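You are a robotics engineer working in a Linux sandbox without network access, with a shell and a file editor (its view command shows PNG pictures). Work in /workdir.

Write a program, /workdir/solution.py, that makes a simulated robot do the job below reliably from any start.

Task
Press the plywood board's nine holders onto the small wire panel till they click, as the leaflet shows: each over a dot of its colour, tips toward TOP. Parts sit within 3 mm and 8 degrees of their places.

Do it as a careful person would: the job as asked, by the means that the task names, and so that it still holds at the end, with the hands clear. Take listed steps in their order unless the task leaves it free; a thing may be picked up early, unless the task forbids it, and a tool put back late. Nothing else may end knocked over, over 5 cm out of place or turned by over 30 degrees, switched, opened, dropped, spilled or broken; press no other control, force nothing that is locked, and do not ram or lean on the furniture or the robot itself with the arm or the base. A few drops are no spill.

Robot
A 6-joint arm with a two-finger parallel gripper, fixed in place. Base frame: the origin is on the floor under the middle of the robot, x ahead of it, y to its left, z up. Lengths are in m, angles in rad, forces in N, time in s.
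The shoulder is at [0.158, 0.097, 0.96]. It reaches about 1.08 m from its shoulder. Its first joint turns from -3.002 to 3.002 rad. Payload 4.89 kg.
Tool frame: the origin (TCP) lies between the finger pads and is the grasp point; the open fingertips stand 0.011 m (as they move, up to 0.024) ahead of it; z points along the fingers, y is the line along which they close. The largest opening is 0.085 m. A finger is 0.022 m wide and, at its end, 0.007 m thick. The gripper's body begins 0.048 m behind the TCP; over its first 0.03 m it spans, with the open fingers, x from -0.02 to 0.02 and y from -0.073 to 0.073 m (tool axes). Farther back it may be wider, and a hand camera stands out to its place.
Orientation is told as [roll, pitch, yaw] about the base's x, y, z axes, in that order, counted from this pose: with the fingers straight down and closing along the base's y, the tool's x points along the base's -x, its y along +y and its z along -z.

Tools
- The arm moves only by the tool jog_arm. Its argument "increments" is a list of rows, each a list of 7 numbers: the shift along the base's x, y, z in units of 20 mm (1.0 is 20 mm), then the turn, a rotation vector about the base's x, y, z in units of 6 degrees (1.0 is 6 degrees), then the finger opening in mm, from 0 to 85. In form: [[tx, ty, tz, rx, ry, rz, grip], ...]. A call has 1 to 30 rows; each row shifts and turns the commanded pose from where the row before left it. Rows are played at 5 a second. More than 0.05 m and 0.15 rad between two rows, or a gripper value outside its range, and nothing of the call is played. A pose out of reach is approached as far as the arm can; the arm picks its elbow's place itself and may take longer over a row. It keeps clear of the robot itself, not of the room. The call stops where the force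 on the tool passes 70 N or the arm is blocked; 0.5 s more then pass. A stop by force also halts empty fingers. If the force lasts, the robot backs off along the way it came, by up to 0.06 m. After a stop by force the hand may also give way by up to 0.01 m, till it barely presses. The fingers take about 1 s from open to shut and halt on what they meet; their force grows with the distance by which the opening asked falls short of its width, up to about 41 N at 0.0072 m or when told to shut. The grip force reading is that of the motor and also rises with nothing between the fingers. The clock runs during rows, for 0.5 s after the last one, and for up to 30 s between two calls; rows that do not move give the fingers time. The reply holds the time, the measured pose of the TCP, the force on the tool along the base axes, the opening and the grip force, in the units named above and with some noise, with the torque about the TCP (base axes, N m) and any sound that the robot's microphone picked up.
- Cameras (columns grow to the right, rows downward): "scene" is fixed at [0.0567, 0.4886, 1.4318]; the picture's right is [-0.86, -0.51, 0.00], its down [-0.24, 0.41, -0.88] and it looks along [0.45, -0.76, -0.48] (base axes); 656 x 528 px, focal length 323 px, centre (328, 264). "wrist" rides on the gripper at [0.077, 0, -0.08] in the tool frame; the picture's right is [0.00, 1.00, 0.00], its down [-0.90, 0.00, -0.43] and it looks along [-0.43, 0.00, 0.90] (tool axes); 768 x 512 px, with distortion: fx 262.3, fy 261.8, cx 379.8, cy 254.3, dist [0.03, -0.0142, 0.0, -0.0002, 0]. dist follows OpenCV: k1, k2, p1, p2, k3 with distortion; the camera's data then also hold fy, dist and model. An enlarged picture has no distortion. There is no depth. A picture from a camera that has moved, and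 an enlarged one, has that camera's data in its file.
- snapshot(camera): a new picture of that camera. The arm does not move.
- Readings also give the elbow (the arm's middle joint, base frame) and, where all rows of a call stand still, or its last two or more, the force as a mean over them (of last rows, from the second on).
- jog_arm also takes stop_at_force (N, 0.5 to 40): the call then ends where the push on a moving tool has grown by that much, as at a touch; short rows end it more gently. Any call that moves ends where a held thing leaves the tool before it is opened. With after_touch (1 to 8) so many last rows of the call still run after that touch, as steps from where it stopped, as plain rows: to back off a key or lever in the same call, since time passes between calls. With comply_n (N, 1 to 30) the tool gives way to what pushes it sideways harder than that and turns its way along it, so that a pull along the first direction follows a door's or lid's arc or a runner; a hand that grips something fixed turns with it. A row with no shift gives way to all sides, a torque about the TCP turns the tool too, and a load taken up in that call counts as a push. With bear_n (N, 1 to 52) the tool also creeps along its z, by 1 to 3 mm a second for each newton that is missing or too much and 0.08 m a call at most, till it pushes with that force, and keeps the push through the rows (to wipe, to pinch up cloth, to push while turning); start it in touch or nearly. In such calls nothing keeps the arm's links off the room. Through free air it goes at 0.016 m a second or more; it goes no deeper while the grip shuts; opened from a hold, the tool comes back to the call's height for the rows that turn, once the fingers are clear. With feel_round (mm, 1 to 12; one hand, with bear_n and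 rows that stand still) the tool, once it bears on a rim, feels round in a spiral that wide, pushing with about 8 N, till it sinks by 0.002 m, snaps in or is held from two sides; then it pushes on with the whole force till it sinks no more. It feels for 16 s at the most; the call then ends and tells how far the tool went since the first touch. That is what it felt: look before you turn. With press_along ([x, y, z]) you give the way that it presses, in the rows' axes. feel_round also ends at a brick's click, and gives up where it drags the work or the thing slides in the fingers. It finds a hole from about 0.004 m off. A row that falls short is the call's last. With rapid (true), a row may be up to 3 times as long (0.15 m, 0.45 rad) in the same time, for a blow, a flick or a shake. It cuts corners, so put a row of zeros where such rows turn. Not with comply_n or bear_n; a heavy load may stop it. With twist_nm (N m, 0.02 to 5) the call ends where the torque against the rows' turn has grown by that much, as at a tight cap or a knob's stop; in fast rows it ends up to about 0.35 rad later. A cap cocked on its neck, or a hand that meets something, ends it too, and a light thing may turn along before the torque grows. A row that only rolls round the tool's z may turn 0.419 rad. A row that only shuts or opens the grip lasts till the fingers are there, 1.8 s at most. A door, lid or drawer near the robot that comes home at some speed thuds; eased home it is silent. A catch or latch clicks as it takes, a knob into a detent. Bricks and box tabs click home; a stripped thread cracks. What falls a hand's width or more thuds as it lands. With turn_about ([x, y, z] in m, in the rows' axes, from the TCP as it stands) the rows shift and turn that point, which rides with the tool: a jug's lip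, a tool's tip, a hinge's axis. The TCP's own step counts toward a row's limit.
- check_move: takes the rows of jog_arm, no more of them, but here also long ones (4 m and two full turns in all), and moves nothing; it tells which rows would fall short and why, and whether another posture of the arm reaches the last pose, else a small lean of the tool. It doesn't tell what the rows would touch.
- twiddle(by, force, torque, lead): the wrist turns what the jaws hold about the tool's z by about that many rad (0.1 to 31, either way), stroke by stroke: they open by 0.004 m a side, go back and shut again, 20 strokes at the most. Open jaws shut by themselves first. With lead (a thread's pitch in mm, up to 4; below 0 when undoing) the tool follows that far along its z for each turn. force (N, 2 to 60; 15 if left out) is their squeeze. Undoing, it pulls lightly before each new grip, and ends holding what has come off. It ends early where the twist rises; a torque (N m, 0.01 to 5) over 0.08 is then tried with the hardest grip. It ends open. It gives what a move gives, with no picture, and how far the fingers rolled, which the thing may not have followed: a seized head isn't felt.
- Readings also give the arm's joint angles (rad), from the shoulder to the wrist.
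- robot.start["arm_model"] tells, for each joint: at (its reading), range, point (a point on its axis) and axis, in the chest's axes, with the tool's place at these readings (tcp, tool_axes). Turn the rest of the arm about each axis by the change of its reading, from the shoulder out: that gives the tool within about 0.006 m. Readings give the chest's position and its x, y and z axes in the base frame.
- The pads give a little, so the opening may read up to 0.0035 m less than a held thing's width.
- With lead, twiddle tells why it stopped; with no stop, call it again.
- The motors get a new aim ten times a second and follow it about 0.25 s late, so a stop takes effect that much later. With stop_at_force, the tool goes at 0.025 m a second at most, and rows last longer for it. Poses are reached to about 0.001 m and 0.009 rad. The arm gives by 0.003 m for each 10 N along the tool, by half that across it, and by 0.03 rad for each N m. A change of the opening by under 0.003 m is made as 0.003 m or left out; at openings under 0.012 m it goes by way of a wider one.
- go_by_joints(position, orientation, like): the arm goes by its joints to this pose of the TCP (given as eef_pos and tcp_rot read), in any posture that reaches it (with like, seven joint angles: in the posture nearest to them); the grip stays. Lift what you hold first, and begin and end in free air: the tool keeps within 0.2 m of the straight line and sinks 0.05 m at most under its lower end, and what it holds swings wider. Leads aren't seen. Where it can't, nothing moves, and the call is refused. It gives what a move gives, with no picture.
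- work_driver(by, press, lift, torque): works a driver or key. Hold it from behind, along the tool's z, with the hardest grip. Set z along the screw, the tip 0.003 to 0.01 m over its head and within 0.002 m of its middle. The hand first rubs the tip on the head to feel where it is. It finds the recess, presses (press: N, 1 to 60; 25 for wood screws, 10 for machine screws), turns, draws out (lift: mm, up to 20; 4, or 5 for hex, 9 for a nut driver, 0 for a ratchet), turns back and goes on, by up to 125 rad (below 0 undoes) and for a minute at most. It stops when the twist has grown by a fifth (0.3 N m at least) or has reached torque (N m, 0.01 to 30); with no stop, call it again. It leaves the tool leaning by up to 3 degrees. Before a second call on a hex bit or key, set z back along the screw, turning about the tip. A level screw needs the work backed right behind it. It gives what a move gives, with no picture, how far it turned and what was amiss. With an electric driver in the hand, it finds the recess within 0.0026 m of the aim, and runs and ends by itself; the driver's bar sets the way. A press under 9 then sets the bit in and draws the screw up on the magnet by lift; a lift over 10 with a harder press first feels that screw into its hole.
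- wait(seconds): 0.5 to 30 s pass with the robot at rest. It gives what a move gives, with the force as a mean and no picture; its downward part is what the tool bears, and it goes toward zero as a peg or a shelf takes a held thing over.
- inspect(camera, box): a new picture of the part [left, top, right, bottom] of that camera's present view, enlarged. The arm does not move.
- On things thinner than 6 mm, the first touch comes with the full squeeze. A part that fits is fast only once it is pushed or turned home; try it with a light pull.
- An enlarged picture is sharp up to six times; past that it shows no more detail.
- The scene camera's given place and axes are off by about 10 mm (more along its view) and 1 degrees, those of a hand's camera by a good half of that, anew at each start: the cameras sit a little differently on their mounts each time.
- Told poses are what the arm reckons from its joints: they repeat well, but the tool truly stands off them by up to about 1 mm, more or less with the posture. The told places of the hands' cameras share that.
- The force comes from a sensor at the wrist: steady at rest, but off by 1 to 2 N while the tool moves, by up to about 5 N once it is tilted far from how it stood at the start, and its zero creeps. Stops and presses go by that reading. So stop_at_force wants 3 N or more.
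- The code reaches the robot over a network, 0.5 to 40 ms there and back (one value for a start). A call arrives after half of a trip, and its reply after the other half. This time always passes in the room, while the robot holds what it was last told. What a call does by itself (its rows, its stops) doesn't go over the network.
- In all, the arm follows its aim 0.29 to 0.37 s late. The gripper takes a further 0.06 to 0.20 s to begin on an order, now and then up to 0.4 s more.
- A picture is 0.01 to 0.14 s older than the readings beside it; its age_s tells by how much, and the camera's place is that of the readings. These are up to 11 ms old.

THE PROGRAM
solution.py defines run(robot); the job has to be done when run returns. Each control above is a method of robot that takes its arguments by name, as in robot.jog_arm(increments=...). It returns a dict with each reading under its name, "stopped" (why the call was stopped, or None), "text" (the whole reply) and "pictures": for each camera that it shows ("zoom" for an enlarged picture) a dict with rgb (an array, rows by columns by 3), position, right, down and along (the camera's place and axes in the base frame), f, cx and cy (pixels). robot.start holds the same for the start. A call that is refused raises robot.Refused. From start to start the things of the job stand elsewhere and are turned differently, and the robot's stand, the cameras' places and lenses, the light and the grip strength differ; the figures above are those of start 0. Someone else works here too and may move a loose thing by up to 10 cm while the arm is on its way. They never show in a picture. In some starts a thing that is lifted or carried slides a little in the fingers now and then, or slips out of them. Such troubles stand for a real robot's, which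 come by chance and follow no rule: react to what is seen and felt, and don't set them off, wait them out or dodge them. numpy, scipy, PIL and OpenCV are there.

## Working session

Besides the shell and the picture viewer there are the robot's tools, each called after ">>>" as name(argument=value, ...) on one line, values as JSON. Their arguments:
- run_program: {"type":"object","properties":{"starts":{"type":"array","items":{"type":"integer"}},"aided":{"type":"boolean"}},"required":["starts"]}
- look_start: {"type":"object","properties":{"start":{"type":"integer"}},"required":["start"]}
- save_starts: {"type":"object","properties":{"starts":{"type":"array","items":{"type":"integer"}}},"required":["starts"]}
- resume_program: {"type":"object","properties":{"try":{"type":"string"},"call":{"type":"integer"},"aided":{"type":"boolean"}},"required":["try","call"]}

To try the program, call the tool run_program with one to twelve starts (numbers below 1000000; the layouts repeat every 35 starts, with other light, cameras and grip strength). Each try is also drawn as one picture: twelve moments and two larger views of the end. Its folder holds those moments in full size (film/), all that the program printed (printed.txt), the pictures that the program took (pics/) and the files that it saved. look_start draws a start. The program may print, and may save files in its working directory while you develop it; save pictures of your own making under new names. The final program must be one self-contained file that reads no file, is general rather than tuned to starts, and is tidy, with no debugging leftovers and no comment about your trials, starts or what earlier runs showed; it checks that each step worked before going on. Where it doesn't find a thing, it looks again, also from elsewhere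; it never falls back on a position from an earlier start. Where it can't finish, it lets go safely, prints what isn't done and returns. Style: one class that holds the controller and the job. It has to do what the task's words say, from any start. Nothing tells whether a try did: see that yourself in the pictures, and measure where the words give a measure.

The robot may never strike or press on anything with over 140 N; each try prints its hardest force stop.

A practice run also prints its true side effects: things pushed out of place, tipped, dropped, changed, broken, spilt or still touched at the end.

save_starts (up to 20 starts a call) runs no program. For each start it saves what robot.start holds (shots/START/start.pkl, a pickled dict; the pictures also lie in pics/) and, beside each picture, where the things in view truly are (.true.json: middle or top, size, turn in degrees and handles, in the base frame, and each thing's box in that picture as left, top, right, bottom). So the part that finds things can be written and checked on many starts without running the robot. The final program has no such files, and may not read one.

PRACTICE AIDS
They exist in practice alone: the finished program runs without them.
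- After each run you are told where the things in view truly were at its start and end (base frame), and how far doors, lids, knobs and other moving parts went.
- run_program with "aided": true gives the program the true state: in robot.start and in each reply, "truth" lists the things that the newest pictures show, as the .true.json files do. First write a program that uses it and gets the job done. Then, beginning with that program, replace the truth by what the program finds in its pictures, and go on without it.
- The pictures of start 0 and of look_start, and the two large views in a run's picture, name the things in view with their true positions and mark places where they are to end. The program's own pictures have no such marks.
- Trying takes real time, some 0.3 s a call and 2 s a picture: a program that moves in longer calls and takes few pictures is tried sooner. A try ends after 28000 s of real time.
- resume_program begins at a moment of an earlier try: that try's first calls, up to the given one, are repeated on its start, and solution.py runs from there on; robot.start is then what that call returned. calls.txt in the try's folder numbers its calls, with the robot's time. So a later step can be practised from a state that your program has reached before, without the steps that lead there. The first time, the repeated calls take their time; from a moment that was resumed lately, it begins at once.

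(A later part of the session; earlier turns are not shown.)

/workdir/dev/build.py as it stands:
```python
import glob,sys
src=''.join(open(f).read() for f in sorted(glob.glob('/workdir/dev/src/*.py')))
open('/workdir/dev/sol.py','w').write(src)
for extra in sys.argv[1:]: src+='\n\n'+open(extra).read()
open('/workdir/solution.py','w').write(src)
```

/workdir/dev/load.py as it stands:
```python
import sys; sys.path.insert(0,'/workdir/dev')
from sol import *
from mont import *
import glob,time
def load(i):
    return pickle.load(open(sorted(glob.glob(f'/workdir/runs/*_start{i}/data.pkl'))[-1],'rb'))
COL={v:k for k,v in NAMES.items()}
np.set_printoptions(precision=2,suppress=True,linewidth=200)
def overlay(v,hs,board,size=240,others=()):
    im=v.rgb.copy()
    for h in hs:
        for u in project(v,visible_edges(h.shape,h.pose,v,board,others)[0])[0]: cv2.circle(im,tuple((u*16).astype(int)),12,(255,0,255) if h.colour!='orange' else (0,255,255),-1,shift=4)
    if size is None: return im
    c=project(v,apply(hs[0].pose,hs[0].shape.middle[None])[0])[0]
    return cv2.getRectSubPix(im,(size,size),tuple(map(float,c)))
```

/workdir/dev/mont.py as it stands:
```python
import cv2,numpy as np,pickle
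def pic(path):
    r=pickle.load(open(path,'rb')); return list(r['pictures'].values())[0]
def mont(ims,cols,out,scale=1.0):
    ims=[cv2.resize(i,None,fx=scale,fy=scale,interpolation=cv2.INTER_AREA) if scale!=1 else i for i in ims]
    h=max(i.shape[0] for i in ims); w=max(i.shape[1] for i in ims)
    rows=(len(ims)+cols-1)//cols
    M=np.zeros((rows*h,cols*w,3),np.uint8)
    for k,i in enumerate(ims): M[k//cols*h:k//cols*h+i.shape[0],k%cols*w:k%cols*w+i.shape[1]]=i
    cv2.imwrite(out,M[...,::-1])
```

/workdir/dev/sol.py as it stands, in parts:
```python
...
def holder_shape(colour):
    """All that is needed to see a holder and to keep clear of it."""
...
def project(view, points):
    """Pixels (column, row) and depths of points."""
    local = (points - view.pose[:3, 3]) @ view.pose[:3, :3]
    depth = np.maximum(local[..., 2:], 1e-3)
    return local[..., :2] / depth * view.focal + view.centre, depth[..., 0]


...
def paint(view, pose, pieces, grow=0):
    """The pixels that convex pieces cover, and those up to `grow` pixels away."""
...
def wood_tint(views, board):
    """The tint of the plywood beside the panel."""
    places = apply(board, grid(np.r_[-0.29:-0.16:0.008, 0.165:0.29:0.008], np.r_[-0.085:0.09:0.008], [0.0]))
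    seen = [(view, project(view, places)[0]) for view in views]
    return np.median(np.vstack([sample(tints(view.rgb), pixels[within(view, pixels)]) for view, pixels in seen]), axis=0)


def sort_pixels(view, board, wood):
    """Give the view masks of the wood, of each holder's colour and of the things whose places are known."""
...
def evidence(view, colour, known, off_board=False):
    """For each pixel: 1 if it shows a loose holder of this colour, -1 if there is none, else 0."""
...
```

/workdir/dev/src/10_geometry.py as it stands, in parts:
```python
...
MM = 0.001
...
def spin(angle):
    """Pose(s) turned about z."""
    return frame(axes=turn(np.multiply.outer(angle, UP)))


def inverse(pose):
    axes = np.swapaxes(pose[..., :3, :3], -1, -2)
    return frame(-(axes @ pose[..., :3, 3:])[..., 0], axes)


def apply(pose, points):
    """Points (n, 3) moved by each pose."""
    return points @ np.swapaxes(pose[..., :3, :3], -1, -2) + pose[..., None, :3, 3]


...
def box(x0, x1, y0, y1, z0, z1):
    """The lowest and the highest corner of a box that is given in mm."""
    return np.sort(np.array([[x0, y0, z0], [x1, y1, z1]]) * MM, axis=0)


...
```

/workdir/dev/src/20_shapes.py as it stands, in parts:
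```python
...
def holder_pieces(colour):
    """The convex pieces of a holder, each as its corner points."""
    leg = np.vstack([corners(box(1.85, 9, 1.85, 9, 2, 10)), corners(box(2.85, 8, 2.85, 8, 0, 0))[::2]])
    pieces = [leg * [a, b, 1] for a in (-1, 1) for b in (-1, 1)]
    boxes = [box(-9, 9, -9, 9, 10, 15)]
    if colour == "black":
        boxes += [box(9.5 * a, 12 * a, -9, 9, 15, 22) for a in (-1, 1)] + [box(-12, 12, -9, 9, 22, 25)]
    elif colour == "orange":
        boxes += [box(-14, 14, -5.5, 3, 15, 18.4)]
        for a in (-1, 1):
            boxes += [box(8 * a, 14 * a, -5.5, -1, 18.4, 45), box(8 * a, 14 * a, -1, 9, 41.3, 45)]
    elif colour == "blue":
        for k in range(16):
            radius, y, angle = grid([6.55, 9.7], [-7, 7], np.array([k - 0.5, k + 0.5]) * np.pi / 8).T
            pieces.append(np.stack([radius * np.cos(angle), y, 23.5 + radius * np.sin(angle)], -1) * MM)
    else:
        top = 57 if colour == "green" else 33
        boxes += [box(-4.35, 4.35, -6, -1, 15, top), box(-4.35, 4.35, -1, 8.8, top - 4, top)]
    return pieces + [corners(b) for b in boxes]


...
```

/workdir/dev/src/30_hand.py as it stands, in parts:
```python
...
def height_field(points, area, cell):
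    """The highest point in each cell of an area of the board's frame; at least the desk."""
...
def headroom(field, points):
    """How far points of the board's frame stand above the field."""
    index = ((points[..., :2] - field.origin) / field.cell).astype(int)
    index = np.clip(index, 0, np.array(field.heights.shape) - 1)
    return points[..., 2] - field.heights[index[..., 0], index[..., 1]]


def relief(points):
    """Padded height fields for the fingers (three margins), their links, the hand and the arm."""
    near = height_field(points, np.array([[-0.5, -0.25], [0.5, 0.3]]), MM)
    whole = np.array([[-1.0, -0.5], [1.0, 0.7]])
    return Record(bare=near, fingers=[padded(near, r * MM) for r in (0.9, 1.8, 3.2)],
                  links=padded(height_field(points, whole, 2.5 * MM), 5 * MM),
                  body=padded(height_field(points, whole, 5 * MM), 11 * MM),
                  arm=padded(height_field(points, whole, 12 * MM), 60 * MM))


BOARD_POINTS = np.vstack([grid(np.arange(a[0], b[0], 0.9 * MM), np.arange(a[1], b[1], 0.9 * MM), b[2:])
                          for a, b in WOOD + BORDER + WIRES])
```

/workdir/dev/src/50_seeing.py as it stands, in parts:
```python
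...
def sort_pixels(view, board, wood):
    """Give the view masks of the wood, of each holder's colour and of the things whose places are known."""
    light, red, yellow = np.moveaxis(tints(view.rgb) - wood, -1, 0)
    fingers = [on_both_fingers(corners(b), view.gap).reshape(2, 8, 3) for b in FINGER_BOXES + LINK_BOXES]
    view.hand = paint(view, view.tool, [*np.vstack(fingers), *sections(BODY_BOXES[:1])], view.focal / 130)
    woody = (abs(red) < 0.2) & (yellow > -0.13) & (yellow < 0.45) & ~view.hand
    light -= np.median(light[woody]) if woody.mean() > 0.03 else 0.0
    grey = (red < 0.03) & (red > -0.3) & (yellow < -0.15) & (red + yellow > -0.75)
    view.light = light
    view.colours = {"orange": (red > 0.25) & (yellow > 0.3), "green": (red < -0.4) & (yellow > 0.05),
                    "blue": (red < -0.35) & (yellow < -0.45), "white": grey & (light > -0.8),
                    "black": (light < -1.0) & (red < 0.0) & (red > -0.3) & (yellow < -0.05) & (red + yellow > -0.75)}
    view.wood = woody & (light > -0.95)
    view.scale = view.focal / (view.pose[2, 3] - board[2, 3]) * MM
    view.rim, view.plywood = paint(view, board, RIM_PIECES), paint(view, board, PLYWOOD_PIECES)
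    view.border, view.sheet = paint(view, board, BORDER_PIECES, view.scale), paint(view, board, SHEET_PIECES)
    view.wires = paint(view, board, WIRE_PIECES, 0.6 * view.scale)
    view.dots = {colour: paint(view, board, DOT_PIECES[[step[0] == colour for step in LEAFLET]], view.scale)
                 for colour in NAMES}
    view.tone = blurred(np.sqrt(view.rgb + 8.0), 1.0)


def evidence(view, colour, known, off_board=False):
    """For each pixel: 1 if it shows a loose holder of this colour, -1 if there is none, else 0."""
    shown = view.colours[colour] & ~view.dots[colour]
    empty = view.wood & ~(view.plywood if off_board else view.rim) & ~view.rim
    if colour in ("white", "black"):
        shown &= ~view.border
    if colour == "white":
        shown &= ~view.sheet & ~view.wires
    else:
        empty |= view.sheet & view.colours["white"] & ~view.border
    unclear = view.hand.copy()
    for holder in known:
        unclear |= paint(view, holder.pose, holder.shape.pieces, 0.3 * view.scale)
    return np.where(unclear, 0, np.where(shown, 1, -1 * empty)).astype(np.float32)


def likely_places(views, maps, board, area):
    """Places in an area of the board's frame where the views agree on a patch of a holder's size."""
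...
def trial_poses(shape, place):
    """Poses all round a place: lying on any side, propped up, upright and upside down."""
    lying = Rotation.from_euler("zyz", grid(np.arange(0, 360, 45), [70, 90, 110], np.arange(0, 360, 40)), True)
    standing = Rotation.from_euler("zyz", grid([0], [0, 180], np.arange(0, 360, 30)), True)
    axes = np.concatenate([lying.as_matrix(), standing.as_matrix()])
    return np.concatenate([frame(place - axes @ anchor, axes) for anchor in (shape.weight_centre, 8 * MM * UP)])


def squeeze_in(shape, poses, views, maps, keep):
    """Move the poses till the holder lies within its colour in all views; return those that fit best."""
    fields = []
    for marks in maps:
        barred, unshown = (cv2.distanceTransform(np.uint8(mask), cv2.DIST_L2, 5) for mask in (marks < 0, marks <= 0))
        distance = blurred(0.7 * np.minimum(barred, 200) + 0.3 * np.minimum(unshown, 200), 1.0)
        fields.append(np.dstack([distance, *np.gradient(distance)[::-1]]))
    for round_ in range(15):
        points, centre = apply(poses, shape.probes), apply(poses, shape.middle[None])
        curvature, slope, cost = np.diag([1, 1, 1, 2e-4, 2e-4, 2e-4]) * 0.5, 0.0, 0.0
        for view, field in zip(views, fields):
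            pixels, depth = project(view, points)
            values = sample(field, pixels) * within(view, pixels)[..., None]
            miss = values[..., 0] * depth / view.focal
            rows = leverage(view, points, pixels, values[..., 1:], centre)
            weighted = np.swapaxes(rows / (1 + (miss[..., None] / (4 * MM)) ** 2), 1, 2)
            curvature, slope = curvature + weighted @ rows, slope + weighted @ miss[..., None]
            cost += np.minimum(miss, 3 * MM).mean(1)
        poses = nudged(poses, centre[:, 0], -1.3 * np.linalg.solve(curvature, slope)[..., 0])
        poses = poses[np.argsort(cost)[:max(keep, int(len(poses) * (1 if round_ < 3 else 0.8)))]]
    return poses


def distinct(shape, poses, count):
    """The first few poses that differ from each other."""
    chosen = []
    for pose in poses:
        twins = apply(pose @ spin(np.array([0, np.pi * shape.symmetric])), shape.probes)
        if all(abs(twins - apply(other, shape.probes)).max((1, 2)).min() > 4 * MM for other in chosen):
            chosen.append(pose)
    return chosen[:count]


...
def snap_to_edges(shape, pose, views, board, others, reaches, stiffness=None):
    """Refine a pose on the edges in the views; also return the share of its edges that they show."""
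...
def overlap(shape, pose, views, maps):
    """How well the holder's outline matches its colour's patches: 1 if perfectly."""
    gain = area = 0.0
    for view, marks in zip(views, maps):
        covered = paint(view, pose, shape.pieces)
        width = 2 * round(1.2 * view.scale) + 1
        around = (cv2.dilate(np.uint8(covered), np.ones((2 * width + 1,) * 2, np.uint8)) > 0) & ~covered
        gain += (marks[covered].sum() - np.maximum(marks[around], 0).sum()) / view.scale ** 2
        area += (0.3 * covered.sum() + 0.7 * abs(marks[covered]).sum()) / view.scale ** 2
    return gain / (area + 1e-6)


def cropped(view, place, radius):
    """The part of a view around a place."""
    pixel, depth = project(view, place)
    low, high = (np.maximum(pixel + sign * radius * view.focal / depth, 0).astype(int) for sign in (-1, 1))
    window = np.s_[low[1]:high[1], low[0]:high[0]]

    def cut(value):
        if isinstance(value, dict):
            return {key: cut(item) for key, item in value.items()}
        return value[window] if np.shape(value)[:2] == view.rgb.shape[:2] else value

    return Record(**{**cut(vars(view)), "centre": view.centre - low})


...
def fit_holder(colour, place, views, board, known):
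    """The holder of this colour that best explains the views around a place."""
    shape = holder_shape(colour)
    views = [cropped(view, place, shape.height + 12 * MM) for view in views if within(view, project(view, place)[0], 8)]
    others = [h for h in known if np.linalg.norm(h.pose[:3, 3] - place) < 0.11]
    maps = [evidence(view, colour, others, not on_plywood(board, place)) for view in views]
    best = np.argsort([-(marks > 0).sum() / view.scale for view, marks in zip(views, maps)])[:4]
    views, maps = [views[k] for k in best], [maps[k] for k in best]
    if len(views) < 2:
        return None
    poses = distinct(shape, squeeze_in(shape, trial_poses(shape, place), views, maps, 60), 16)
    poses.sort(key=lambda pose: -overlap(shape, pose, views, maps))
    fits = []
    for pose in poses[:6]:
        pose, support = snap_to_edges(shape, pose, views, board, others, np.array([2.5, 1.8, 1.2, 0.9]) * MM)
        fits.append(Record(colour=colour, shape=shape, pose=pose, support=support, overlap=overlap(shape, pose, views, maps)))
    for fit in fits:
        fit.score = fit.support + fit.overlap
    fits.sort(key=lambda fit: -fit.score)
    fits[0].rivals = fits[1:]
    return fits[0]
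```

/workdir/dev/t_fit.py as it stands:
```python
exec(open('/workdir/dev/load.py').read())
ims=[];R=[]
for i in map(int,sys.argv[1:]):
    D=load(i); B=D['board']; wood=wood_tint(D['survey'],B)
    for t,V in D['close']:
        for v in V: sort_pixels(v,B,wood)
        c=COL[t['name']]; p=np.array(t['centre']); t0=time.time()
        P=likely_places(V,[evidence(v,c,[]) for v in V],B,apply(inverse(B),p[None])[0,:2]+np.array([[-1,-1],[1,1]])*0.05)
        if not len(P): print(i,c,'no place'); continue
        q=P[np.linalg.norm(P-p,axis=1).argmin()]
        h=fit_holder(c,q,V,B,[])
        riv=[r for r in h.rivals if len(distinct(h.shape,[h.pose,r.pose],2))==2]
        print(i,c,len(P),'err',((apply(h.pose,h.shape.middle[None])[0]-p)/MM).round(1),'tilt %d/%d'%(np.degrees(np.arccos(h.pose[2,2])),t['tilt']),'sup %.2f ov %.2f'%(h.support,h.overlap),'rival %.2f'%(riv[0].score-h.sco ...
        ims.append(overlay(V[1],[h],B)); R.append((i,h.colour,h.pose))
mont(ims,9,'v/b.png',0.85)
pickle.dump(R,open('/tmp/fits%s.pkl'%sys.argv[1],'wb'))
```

View /workdir/v/a.png

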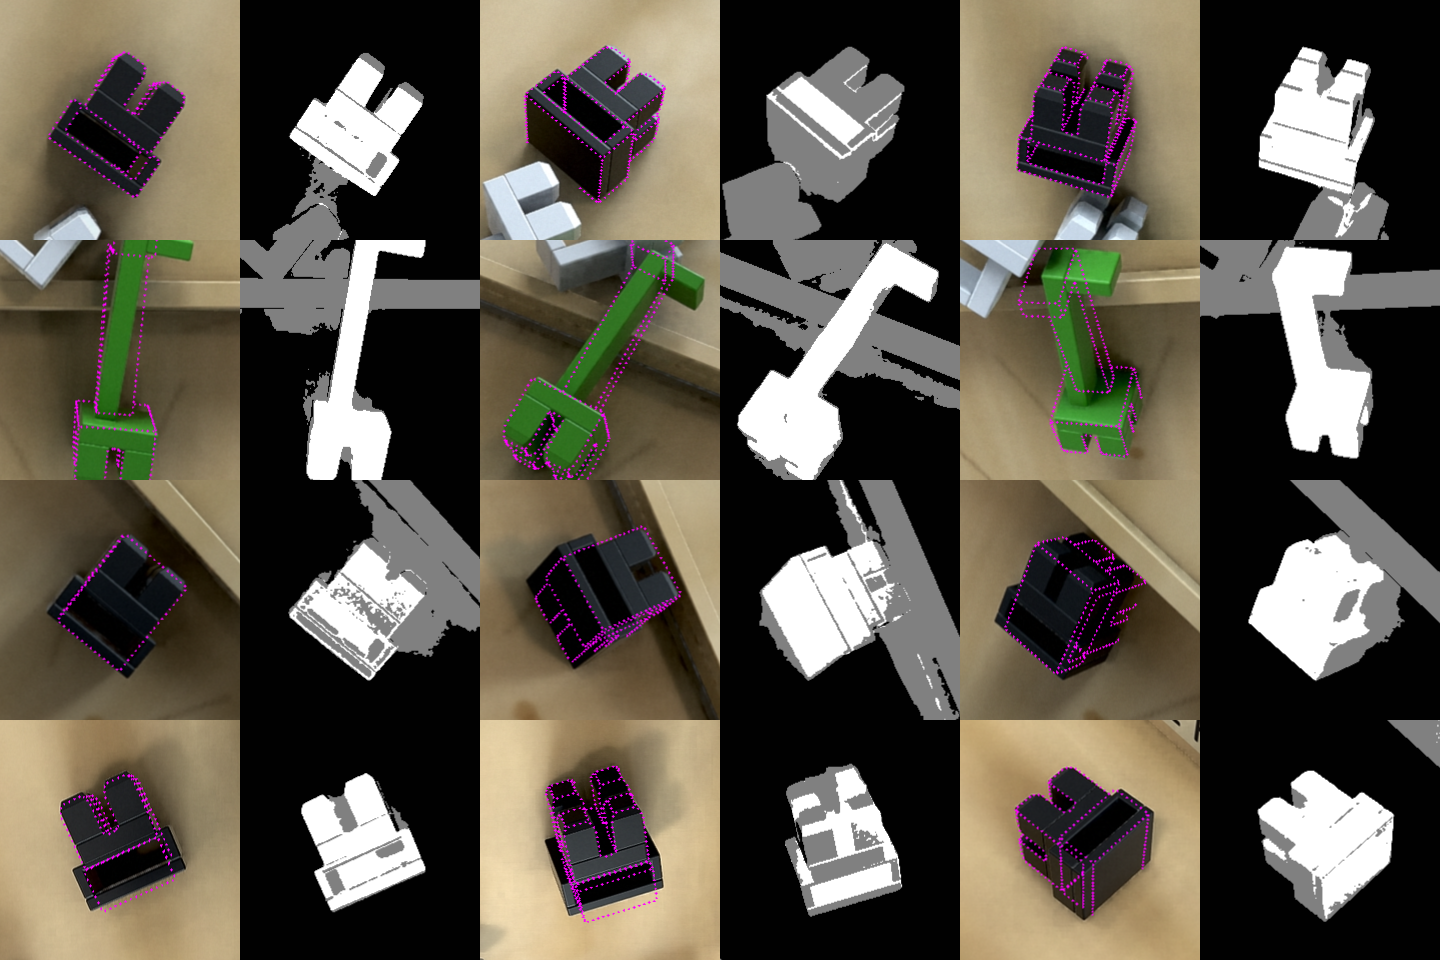

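View /workdir/v/b.png

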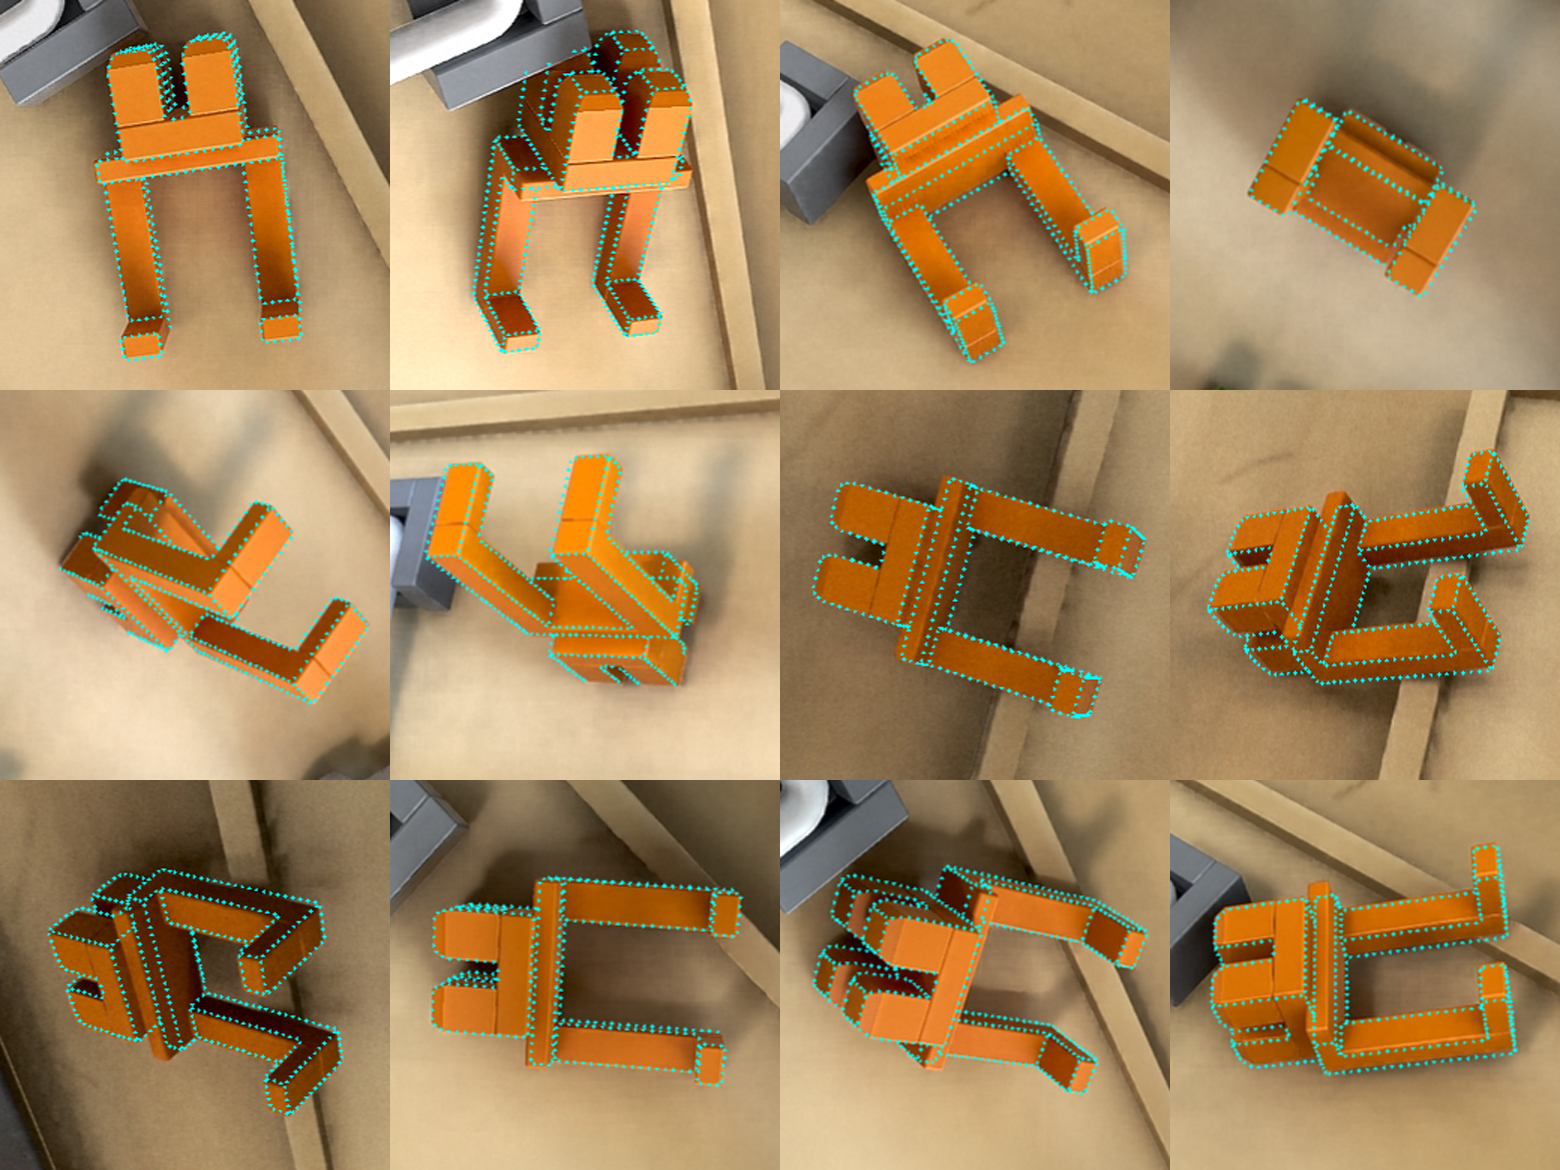

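View /workdir/v/c.png

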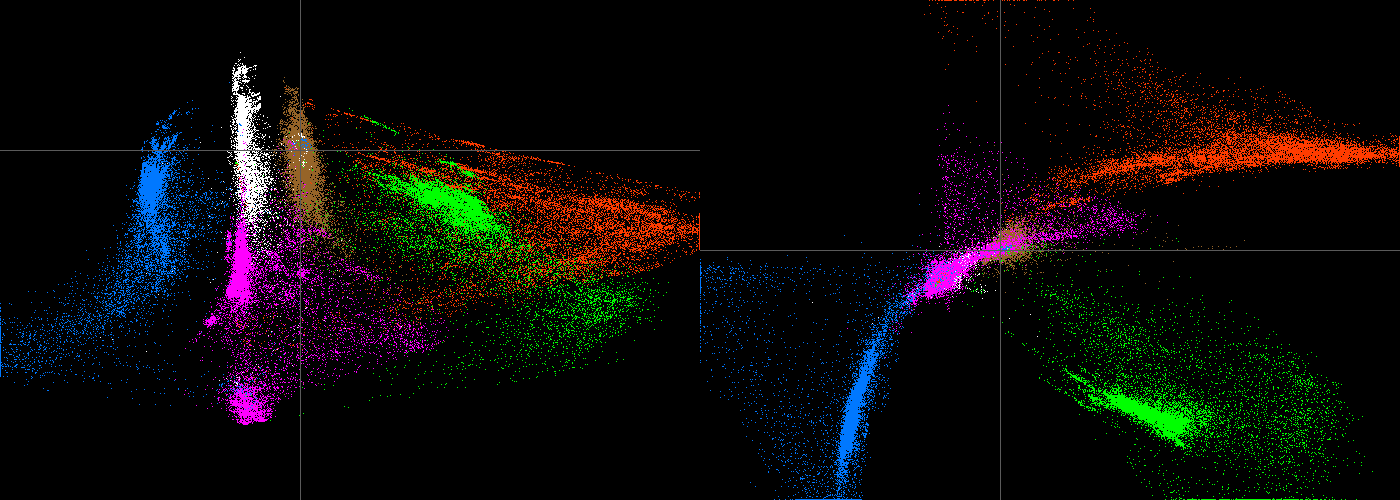

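```bash
cd /workdir && python3 - <<'E'
p='dev/src/20_shapes.py'; s=open(p).read()
s=s.replace("box(-14, 14, -5.5, 3, 15, 18.4)","box(-14, 14, -6, 6, 15, 18)").replace("box(8 * a, 14 * a, -5.5, -1, 18.4, 45), box(8 * a, 14 * a, -1, 9, 41.3, 45)","box(8 * a, 14 * a, -6, -1, 18, 45), box(8 * a, 14 * a, -1, 9, 41, 45)")
s=s.replace("box(-4.35, 4.35, -6, -1, 15, top), box(-4.35, 4.35, -1, 8.8, top - 4, top)","box(-4.5, 4.5, -6, -1, 15, top), box(-4.5, 4.5, -1, 9, top - 4, top)")
open(p,'w').write(s)
p='dev/src/50_seeing.py'; s=open(p).read()
a=s.index('    view.colours = {"orange"'); b=s.index('    view.scale =')
s=s[:a]+'''    view.colours = {"orange": (red > 0.25) & (yellow > 0.2), "green": (red < -0.35) & (yellow > 0.05),
                    "blue": (red < -0.35) & (yellow < -0.45), "white": grey & (light > -0.8)}
    coloured = view.colours["orange"] | view.colours["green"] | view.colours["blue"]
    view.colours["black"] = (grey & (light < -0.55)) | ((light < -1.55) & ~coloured)
    view.wood = woody & (light > -1.15)
'''+s[b:]
a=s.index('    poses = distinct(shape, squeeze_in'); b=s.index('    for fit in fits:\n        fit.score')
s=s[:a]+'''    poses = distinct(shape, squeeze_in(shape, trial_poses(shape, place), views, maps, 250), 40)
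    poses.sort(key=lambda pose: off_the_ground(shape, pose, board) - overlap(shape, pose, views, maps))
    turned = squeeze_in(shape, poses[0] @ spin(np.arange(1, 4) * np.pi / 2), views, maps, 3)
    fits = []
    for pose in distinct(shape, [*poses[:7], *turned], 10):
        pose, support = snap_to_edges(shape, pose, views, board, others, np.array([2.5, 2.0, 1.5, 1.1, 0.9]) * MM)
        fits.append(Record(colour=colour, shape=shape, pose=pose, support=support, overlap=overlap(shape, pose, views, maps)))
'''+s[b:]
s=s.replace("fit.score = fit.support + fit.overlap","fit.score = fit.support + fit.overlap - off_the_ground(shape, fit.pose, board)")
s=s.replace('''def cropped(''','''def off_the_ground(shape, pose, board):
    """A penalty for a pose that floats above the board and the desk, or sinks into them."""
    gap = headroom(BARE_BOARD, apply(inverse(board) @ pose, shape.edges))
    return float(np.clip((max(gap.min(), -np.percentile(gap, 4)) - 1.5 * MM) / (20 * MM), 0, 0.25))


def cropped(''')
s=s.replace('''    chosen = []
    for pose in poses:
        twins = apply(pose @ spin(np.array([0, np.pi * shape.symmetric])), shape.probes)
        if all(abs(twins - apply(other, shape.probes)).max((1, 2)).min() > 4 * MM for other in chosen):
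            chosen.append(pose)
    return chosen[:count]''','''    poses, chosen = np.array(poses), []
    while len(poses) and len(chosen) < count:
        chosen.append(poses[0])
        twins = apply(poses[0] @ spin(np.array([0, np.pi * shape.symmetric])), shape.probes)
        poses = poses[abs(apply(poses, shape.probes)[:, None] - twins).max((2, 3)).min(1) > 4 * MM]
    return chosen''')
open(p,'w').write(s)
p='dev/src/30_hand.py'; s=open(p).read()
s=s.replace("near = height_field(points, np.array([[-0.5, -0.25], [0.5, 0.3]]), MM)","near = height_field(points, NEAR_AREA, MM)")
s=s.rstrip('\n')+'''
NEAR_AREA = np.array([[-0.5, -0.25], [0.5, 0.3]])
BARE_BOARD = height_field(BOARD_POINTS, NEAR_AREA, MM)
'''
open(p,'w').write(s)
E
python3 dev/build.py; export OMP_NUM_THREADS=1; (python3 dev/t_fit.py 0 1 2 3 > /tmp/a.txt & python3 dev/t_fit.py 6 7 8 9 > /tmp/b.txt; wait); cat /tmp/a.txt /tmp/b.txt | grep -E "black|orange|6 green"; python3 - <<'E'
exec(open('/workdir/dev/load.py').read())
print({t['name']:t['size'] for t in load(0)['truth']})
E
cat /tmp/a.txt /tmp/b.txt | awk '{for(i=1;i<=NF;i++){if($i=="sup"){s[$2]+=$(i+1);o[$2]+=$(i+3);n[$2]++; if(!($2 in r)||$(i+5)>r[$2])r[$2]=$(i+5)}}} END{for(k in s)print k,s[k]/n[k],o[k]/n[k],r[k]}'
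```

```text
0 orange 2 err [ 0.2  1.1 -0.4] tilt 90/90 sup 0.85 ov 0.91 rival -0.66 0.9s
0 black 1 err [-0.   0.9 -0.5] tilt 89/90 sup 0.78 ov 0.66 rival -0.21 0.5s
1 orange 3 err [ 0.7 -0.9 -0.1] tilt 95/96 sup 0.87 ov 0.86 rival -0.67 0.7s
1 black 1 err [ 0.1  0.  -0.2] tilt 90/90 sup 0.84 ov 0.67 rival -0.22 0.4s
2 orange 2 err [-0.9 -0.2 -0.6] tilt 88/88 sup 0.87 ov 0.86 rival -0.79 0.8s
2 black 1 err [ 0.2 -1.3 -0.4] tilt 90/90 sup 0.84 ov 0.69 rival -0.29 0.5s
3 orange 1 err [ 0.6  0.2 -0.8] tilt 0/0 sup 0.84 ov 0.91 rival -0.65 0.6s
3 black 1 err [ 0.4  0.6 -1. ] tilt 90/90 sup 0.85 ov 0.69 rival -0.17 0.4s
6 orange 1 err [ 0.3  0.2 -0.8] tilt 95/96 sup 0.83 ov 0.92 rival -0.56 1.0s
6 green 2 err [ 0.1  0.2 -1.3] tilt 95/96 sup 0.88 ov 0.90 rival -0.65 0.8s
6 black 1 err [ 0.1 -0.2 -0.9] tilt 90/90 sup 0.81 ov 0.65 rival -0.18 0.6s
6 green 2 err [-0.3 -0.2 -0.6] tilt 76/77 sup 0.86 ov 0.92 rival -0.55 0.4s
7 orange 2 err [ 0.4 -0.1 -0.8] tilt 68/68 sup 0.84 ov 0.92 rival -0.67 0.7s
7 black 1 err [-0.4  0.1 -0.7] tilt 89/90 sup 0.81 ov 0.57 rival -0.18 0.4s
8 orange 2 err [ 0.5  1.2 -0.3] tilt 95/96 sup 0.84 ov 0.85 rival -0.61 0.7s
8 black 1 err [-0.8  0.2 -0.8] tilt 90/90 sup 0.71 ov 0.74 rival -0.20 0.5s
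9 orange 1 err [-0.   0.1 -1.4] tilt 89/89 sup 0.86 ov 0.90 rival -0.69 0.6s
9 black 1 err [-0.1 -0.2 -0.7] tilt 89/90 sup 0.79 ov 0.64 rival -0.25 0.4s
{'caliper sleeve': [0.024, 0.018, 0.025], 'pliers fork': [0.028, 0.018, 0.045], 'long clip hook': [0.018, 0.018, 0.057], 'pen loop': [0.02, 0.018, 0.033], 'short clip hook': [0.018, 0.018, 0.033], 'small wire panel': [0.298, 0.152, 0.006]}
orange 0.85 0.89125 -0.56
white 0.882174 0.88087 -0.26
black 0.80375 0.66375 -0.17
blue 0.90375 0.92875 -0.26
green 0.87875 0.89875 -0.29
```

```bash
cd /workdir && cat > /tmp/t.py <<'E'
exec(open('/workdir/dev/load.py').read())
R=pickle.load(open('/tmp/fits0.pkl','rb'))+pickle.load(open('/tmp/fits6.pkl','rb'))
ims=[]
for i in (0,7):
    D=load(i); B=D['board']; wood=wood_tint(D['survey'],B)
    for t,V in D['close']:
        if 'sleeve' not in t['name']: continue
        pose=[p for j,c,p in R if j==i and c=='black'][0]
        for v in V:
            sort_pixels(v,B,wood); e=evidence(v,'black',[]); m=paint(v,pose,holder_shape('black').pieces)
            cc=tuple(map(float,project(v,np.array(t['centre']))[0]))
            ims+=[cv2.getRectSubPix(np.uint8(255*(v.rgb/255)**.5),(170,170),cc),cv2.getRectSubPix(np.uint8(np.dstack([e*127+128,e*127+128,m*255])),(170,170),cc)]
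mont([cv2.resize(i,None,fx=1.7,fy=1.7,interpolation=cv2.INTER_CUBIC) for i in ims],6,'v/a.png')
E
python3 /tmp/t.py
```

```text
(no output)
```

View /workdir/v/a.png

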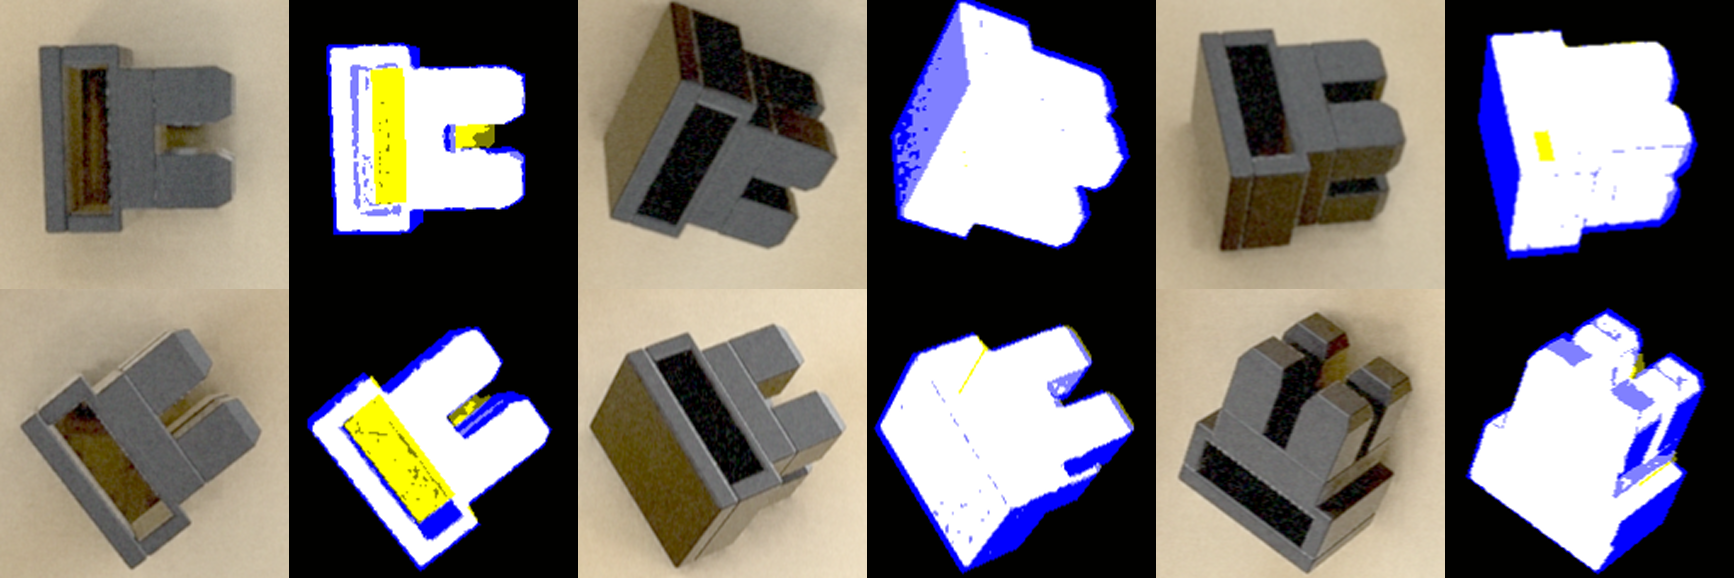

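```bash
cd /workdir && python3 - <<'E'
p='dev/src/50_seeing.py'; s=open(p).read()
s=s.replace('''    return np.where(unclear, 0, np.where(shown, 1, -1 * empty)).astype(np.float32)''','''    mirrored = (view.light < -0.4) & view.wood & (colour == "black")
    return np.select([unclear, shown, empty & mirrored, empty], [0, 1, -0.2, -1]).astype(np.float32)''')
s=s.replace("for mask in (marks < 0, marks <= 0))","for mask in (marks < -0.5, marks <= 0))")
s=s.replace("np.uint8)) > 0) & ~covered\n","np.uint8)) > 0) & ~ndimage.binary_fill_holes(covered)\n")
s+='''

def distance_to(holder, place):
    return np.linalg.norm(apply(holder.pose, holder.shape.edges) - place, axis=1).min()


def find_holders(views, board, area, known):
    """The holders that the views show in an area of the board's frame, other than the known ones."""
    found = []
    for colour in ("green", "orange", "blue", "white", "black"):
        maps = [evidence(view, colour, known + found) for view in views]
        for place in likely_places(views, maps, board, area)[:12]:
            if all(distance_to(holder, place) > 7 * MM for holder in found if holder.colour == colour):
                fit = fit_holder(colour, place, views, board, known + found)
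                if fit:
                    fit.place = place
                    ALL.append(fit)
                if fit and fit.score > 1.2:
                    found.append(fit)
    return found
ALL=[]
'''
open(p,'w').write(s)
E
python3 dev/build.py; cat > dev/t_survey.py <<'E'
exec(open('/workdir/dev/load.py').read())
R=pickle.load(open('/tmp/fits0.pkl','rb'))+pickle.load(open('/tmp/fits6.pkl','rb'))
for i in map(int,sys.argv[1:]):
    D=load(i); B=D['board']; V=D['survey']; wood=wood_tint(V,B); t0=time.time()
    for v in V: sort_pixels(v,B,wood)
    t1=time.time(); ALL.clear(); H=find_holders(V,B,np.array([[-0.4,-0.15],[0.4,0.2]]),[])
    print(i,len(H),'%.1f %.1f s'%(t1-t0,time.time()-t1)); good=[];bad=[]
    for h in ALL:
        d=min([abs(apply(p@spin(a),h.shape.probes)-apply(h.pose,h.shape.probes)).max() for j,c,p in R if j==i and c==h.colour for a in (0,np.pi*h.shape.symmetric)])/MM
        xy=(apply(inverse(B),h.place[None])[0,:2]/MM).astype(int)
        if d<4: good.append('%s %.1f|%.2f+%.2f'%(h.colour[:3],d,h.support,h.overlap))
        else: bad.append('%s %d %s %.2f+%.2f=%.2f'%(h.colour[:3],d,xy,h.support,h.overlap,h.score))
    print('  ok',len(good),', '.join(good)); print('  no',', '.join(bad))
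E
export OMP_NUM_THREADS=1; (python3 dev/t_survey.py 0 1 2 3 > /tmp/a.txt & python3 dev/t_survey.py 6 7 8 9 > /tmp/b.txt; wait); cat /tmp/a.txt /tmp/b.txt
```

```text
0 8 0.3 14.5 s
  ok 8 gre 0.7|0.75+0.89, gre 0.7|0.70+0.91, ora 0.6|0.62+0.87, blu 1.1|0.68+0.90, whi 0.7|0.74+0.88, whi 0.8|0.68+0.76, whi 0.9|0.69+0.84, bla 0.5|0.58+0.81
  no gre 135 [-124  167] 0.23+-0.19=0.04, ora 299 [-74 152] 0.25+0.10=0.09, blu 27 [-204  117] 0.29+0.61=0.89, whi 147 [345  97] 0.17+0.58=0.75, whi 105 [330  42] 0.15+0.51=0.65, whi 83 [115 165] 0.13+0.42=0.30, whi 159 [397  20] 0.17+0.50=0.67, whi 61 [225 165] 0.17+0.32=0.40, whi 71 [160 155] 0.38+0.25=0.38, whi 147 [387  87] 0.23+0.53=0.77, whi 107 [230 197] 0.11+0.26=0.37, bla 395 [110 167] 0.18+0.55=0.62, bla 488 [242 152] 0.24+0.57=0.62, bla 417 [175 197] 0.14+0.64=0.53, bla 494 [255 197] 0.16+0.52=0.68, bla 408 [175 152] 0.36+0.55=0.66, bla 242 [  7 170] 0.22+-0.09=-0.12, bla 479 [212 197] 0.19+0.47=0.48
1 9 0.2 13.4 s
  ok 9 gre 0.4|0.81+0.91, gre 0.9|0.75+0.88, ora 0.2|0.73+0.85, blu 0.3|0.83+0.91, blu 0.6|0.77+0.92, whi 0.2|0.76+0.83, whi 0.7|0.82+0.85, whi 0.9|0.70+0.79, bla 0.6|0.71+0.85
  no gre 161 [-124  170] 0.21+-0.12=0.06, ora 288 [-72 155] 0.24+-0.03=-0.04, whi 72 [332  42] 0.12+0.47=0.59, whi 131 [347  97] 0.21+0.58=0.80, whi 211 [122 175] 0.30+0.45=0.75, whi 219 [202 177] 0.44+0.51=0.96, whi 157 [397  17] 0.17+0.44=0.59, whi 129 [365  30] 0.09+0.44=0.48, whi 201 [160 167] 0.36+0.44=0.80, whi 131 [397  82] 0.24+0.54=0.77, bla 382 [110 165] 0.13+0.44=0.57, bla 508 [242 152] 0.26+0.56=0.57, bla 361 [102 180] 0.12+0.45=0.58, bla 508 [257 190] 0.22+0.55=0.76, bla 435 [182 150] 0.28+0.50=0.62, bla 264 [ 10 172] 0.29+0.05=0.09
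2 8 0.2 13.7 s
  ok 7 gre 1.5|0.72+0.85, gre 0.9|0.74+0.84, ora 1.1|0.67+0.82, blu 1.3|0.77+0.91, whi 0.6|0.76+0.81, whi 1.4|0.74+0.75, bla 1.1|0.68+0.82
  no gre 121 [-124  170] 0.22+-0.04=0.12, ora 305 [-74 155] 0.22+-0.01=-0.03, blu 18 [-264 -104] 0.65+0.84=1.49, whi 30 [ 185 -107] 0.37+0.59=0.96, whi 111 [365 130] 0.08+0.62=0.69, whi 87 [332  45] 0.18+0.41=0.59, whi 157 [397  20] 0.18+0.41=0.59, whi 99 [202 167] 0.31+0.61=0.79, whi 151 [117 170] 0.29+0.63=0.67, whi 186 [110 195] 0.13+0.33=0.21, whi 99 [215 197] 0.46+0.54=1.00, whi 126 [155 162] 0.28+0.49=0.76, bla 414 [107 162] 0.24+0.48=0.73, bla 531 [247 162] 0.26+0.57=0.71, bla 445 [182 152] 0.41+0.50=0.91, bla 288 [ 10 172] 0.26+0.01=0.02, bla 465 [180 -99] 0.50+0.08=0.47
3 9 0.2 13.8 s
  ok 9 gre 0.6|0.72+0.82, gre 0.7|0.72+0.87, ora 0.7|0.63+0.86, blu 0.8|0.75+0.91, blu 0.8|0.72+0.92, whi 0.6|0.73+0.89, whi 0.7|0.73+0.85, whi 0.7|0.76+0.82, bla 0.5|0.64+0.82
  no gre 138 [-124  170] 0.23+-0.09=0.08, ora 298 [-74 155] 0.22+0.08=0.04, whi 88 [335  42] 0.12+0.47=0.53, whi 83 [355 112] 0.16+0.57=0.73, whi 162 [147 162] 0.47+0.54=1.01, whi 159 [202 175] 0.44+0.60=1.04, whi 111 [370  30] 0.10+0.41=0.42, whi 133 [397  30] 0.24+0.54=0.53, bla 610 [335  65] 0.34+0.65=0.99, bla 513 [245 155] 0.23+0.56=0.54, bla 378 [105 175] 0.14+0.43=0.56, bla 512 [257 197] 0.18+0.52=0.70, bla 394 [120 155] 0.11+0.47=0.57, bla 448 [187 147] 0.30+0.47=0.77, bla 436 [170 145] 0.43+0.42=0.60, bla 264 [ 10 172] 0.24+-0.04=-0.05
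6 9 0.3 15.0 s
  ok 8 gre 0.6|0.80+0.93, gre 0.7|0.71+0.87, ora 0.7|0.65+0.86, blu 0.7|0.69+0.92, blu 0.3|0.74+0.93, whi 0.6|0.72+0.85, whi 0.4|0.73+0.85, bla 0.4|0.62+0.80
  no gre 224 [-124  170] 0.30+-0.13=0.07, ora 363 [-72 155] 0.26+0.07=0.08, whi 89 [190  12] 0.71+0.88=1.59, whi 148 [347  97] 0.19+0.55=0.73, whi 96 [332  42] 0.21+0.48=0.69, whi 206 [152 167] 0.49+0.50=0.99, whi 208 [202 175] 0.51+0.53=1.04, whi 153 [397  20] 0.18+0.50=0.68, whi 131 [370  30] 0.15+0.40=0.46, whi 98 [-217   97] 0.29+-0.14=0.07, bla 506 [245 155] 0.21+0.56=0.53, bla 362 [110 167] 0.14+0.45=0.59, bla 388 [132 157] 0.10+0.44=0.54, bla 511 [257 190] 0.19+0.53=0.72, bla 248 [ 10 170] 0.24+-0.00=-0.01, bla 434 [187 147] 0.28+0.46=0.74, bla 385 [165 155] 0.14+0.54=0.68
7 9 0.2 14.7 s
  ok 9 gre 1.1|0.69+0.85, gre 1.1|0.70+0.86, ora 1.1|0.61+0.87, blu 0.5|0.74+0.92, blu 1.1|0.72+0.92, whi 0.3|0.74+0.87, whi 0.9|0.75+0.86, whi 0.5|0.73+0.94, bla 0.1|0.65+0.80
  no gre 305 [-124  167] 0.22+-0.12=-0.15, ora 341 [-74 152] 0.24+0.04=0.03, blu 38 [ 230 -100] 0.30+-0.42=-0.12, whi 192 [-347  147] 0.17+0.41=0.33, whi 160 [332  42] 0.18+0.49=0.68, whi 198 [-390  142] 0.26+0.57=0.62, whi 173 [352 110] 0.15+0.55=0.70, whi 98 [155 165] 0.35+0.56=0.65, whi 210 [372 110] 0.20+0.57=0.77, whi 105 [195 165] 0.45+0.54=1.00, whi 232 [397  20] 0.23+0.42=0.65, whi 129 [205 185] 0.46+0.54=1.00, bla 381 [105 177] 0.11+0.45=0.56, bla 383 [125 150] 0.18+0.43=0.47, bla 514 [255 177] 0.20+0.49=0.69, bla 491 [232 152] 0.20+0.50=0.56, bla 495 [210 150] 0.22+0.42=0.47, bla 256 [  7 165] 0.25+-0.09=-0.09, bla 439 [172 147] 0.27+0.31=0.58
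8 9 0.2 18.5 s
  ok 9 gre 1.5|0.70+0.83, gre 0.4|0.68+0.88, ora 0.9|0.60+0.84, blu 0.9|0.69+0.90, blu 0.3|0.65+0.92, whi 0.8|0.72+0.86, whi 0.7|0.69+0.78, whi 1.1|0.68+0.73, bla 2.4|0.54+0.75
  no gre 236 [-124  170] 0.23+-0.11=-0.13, ora 285 [-72 155] 0.24+-0.06=-0.08, ora 321 [-117 -122] 0.23+0.31=0.45, ora 152 [  25 -147] 0.18+0.10=0.03, ora 151 [  65 -150] 0.17+0.31=0.42, ora 477 [-262 -119] 0.18+0.63=0.56, blu 33 [-214   47] 0.39+-0.12=0.11, whi 410 [-347  147] 0.18+0.38=0.32, whi 180 [332  42] 0.24+0.45=0.69, whi 428 [-390  142] 0.24+0.58=0.57, whi 183 [352 112] 0.13+0.55=0.66, whi 209 [375 112] 0.15+0.60=0.74, whi 213 [245 197] 0.12+0.25=0.37, whi 178 [120 157] 0.14+0.45=0.34, whi 227 [397  17] 0.17+0.39=0.56, whi 411 [-347  177] 0.14+0.25=0.28, bla 471 [105 177] 0.14+0.40=0.29, bla 567 [255 175] 0.49+0.38=0.78, bla 578 [222 145] 0.33+0.41=0.74, bla 552 [185 145] 0.31+0.46=0.78, bla 488 [140 152] 0.17+0.37=0.47, bla 404 [  57 -104] 0.29+0.29=0.54, bla 527 [182 197] 0.55+0.40=0.95, bla 334 [ 10 172] 0.24+-0.09=-0.10
9 9 0.2 14.0 s
  ok 8 gre 0.5|0.77+0.92, gre 0.5|0.77+0.87, ora 0.7|0.70+0.90, blu 0.4|0.76+0.97, blu 0.4|0.75+0.84, whi 0.5|0.74+0.80, whi 0.2|0.79+0.86, bla 0.6|0.69+0.82
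  no gre 235 [-124  167] 0.26+-0.05=0.13, ora 297 [-74 155] 0.26+0.05=0.06, whi 87 [267 -77] 0.80+0.85=1.65, whi 238 [-390  145] 0.28+0.45=0.73, whi 139 [332  42] 0.13+0.51=0.63, whi 151 [355 112] 0.15+0.58=0.73, whi 210 [145 160] 0.44+0.52=0.96, whi 210 [205 182] 0.44+0.51=0.96, whi 190 [397  17] 0.17+0.44=0.61, whi 135 [337  72] 0.18+0.50=0.60, whi 201 [160 182] 0.37+0.51=0.87, whi 185 [390 110] 0.15+0.58=0.59, bla 459 [242 155] 0.24+0.55=0.54, bla 344 [105 172] 0.13+0.48=0.61, bla 369 [122 152] 0.13+0.48=0.61, bla 495 [255 185] 0.21+0.58=0.79, bla 587 [332  57] 0.24+0.25=0.39, bla 239 [ 10 170] 0.30+-0.01=0.04, bla 429 [180 147] 0.31+0.46=0.73
```

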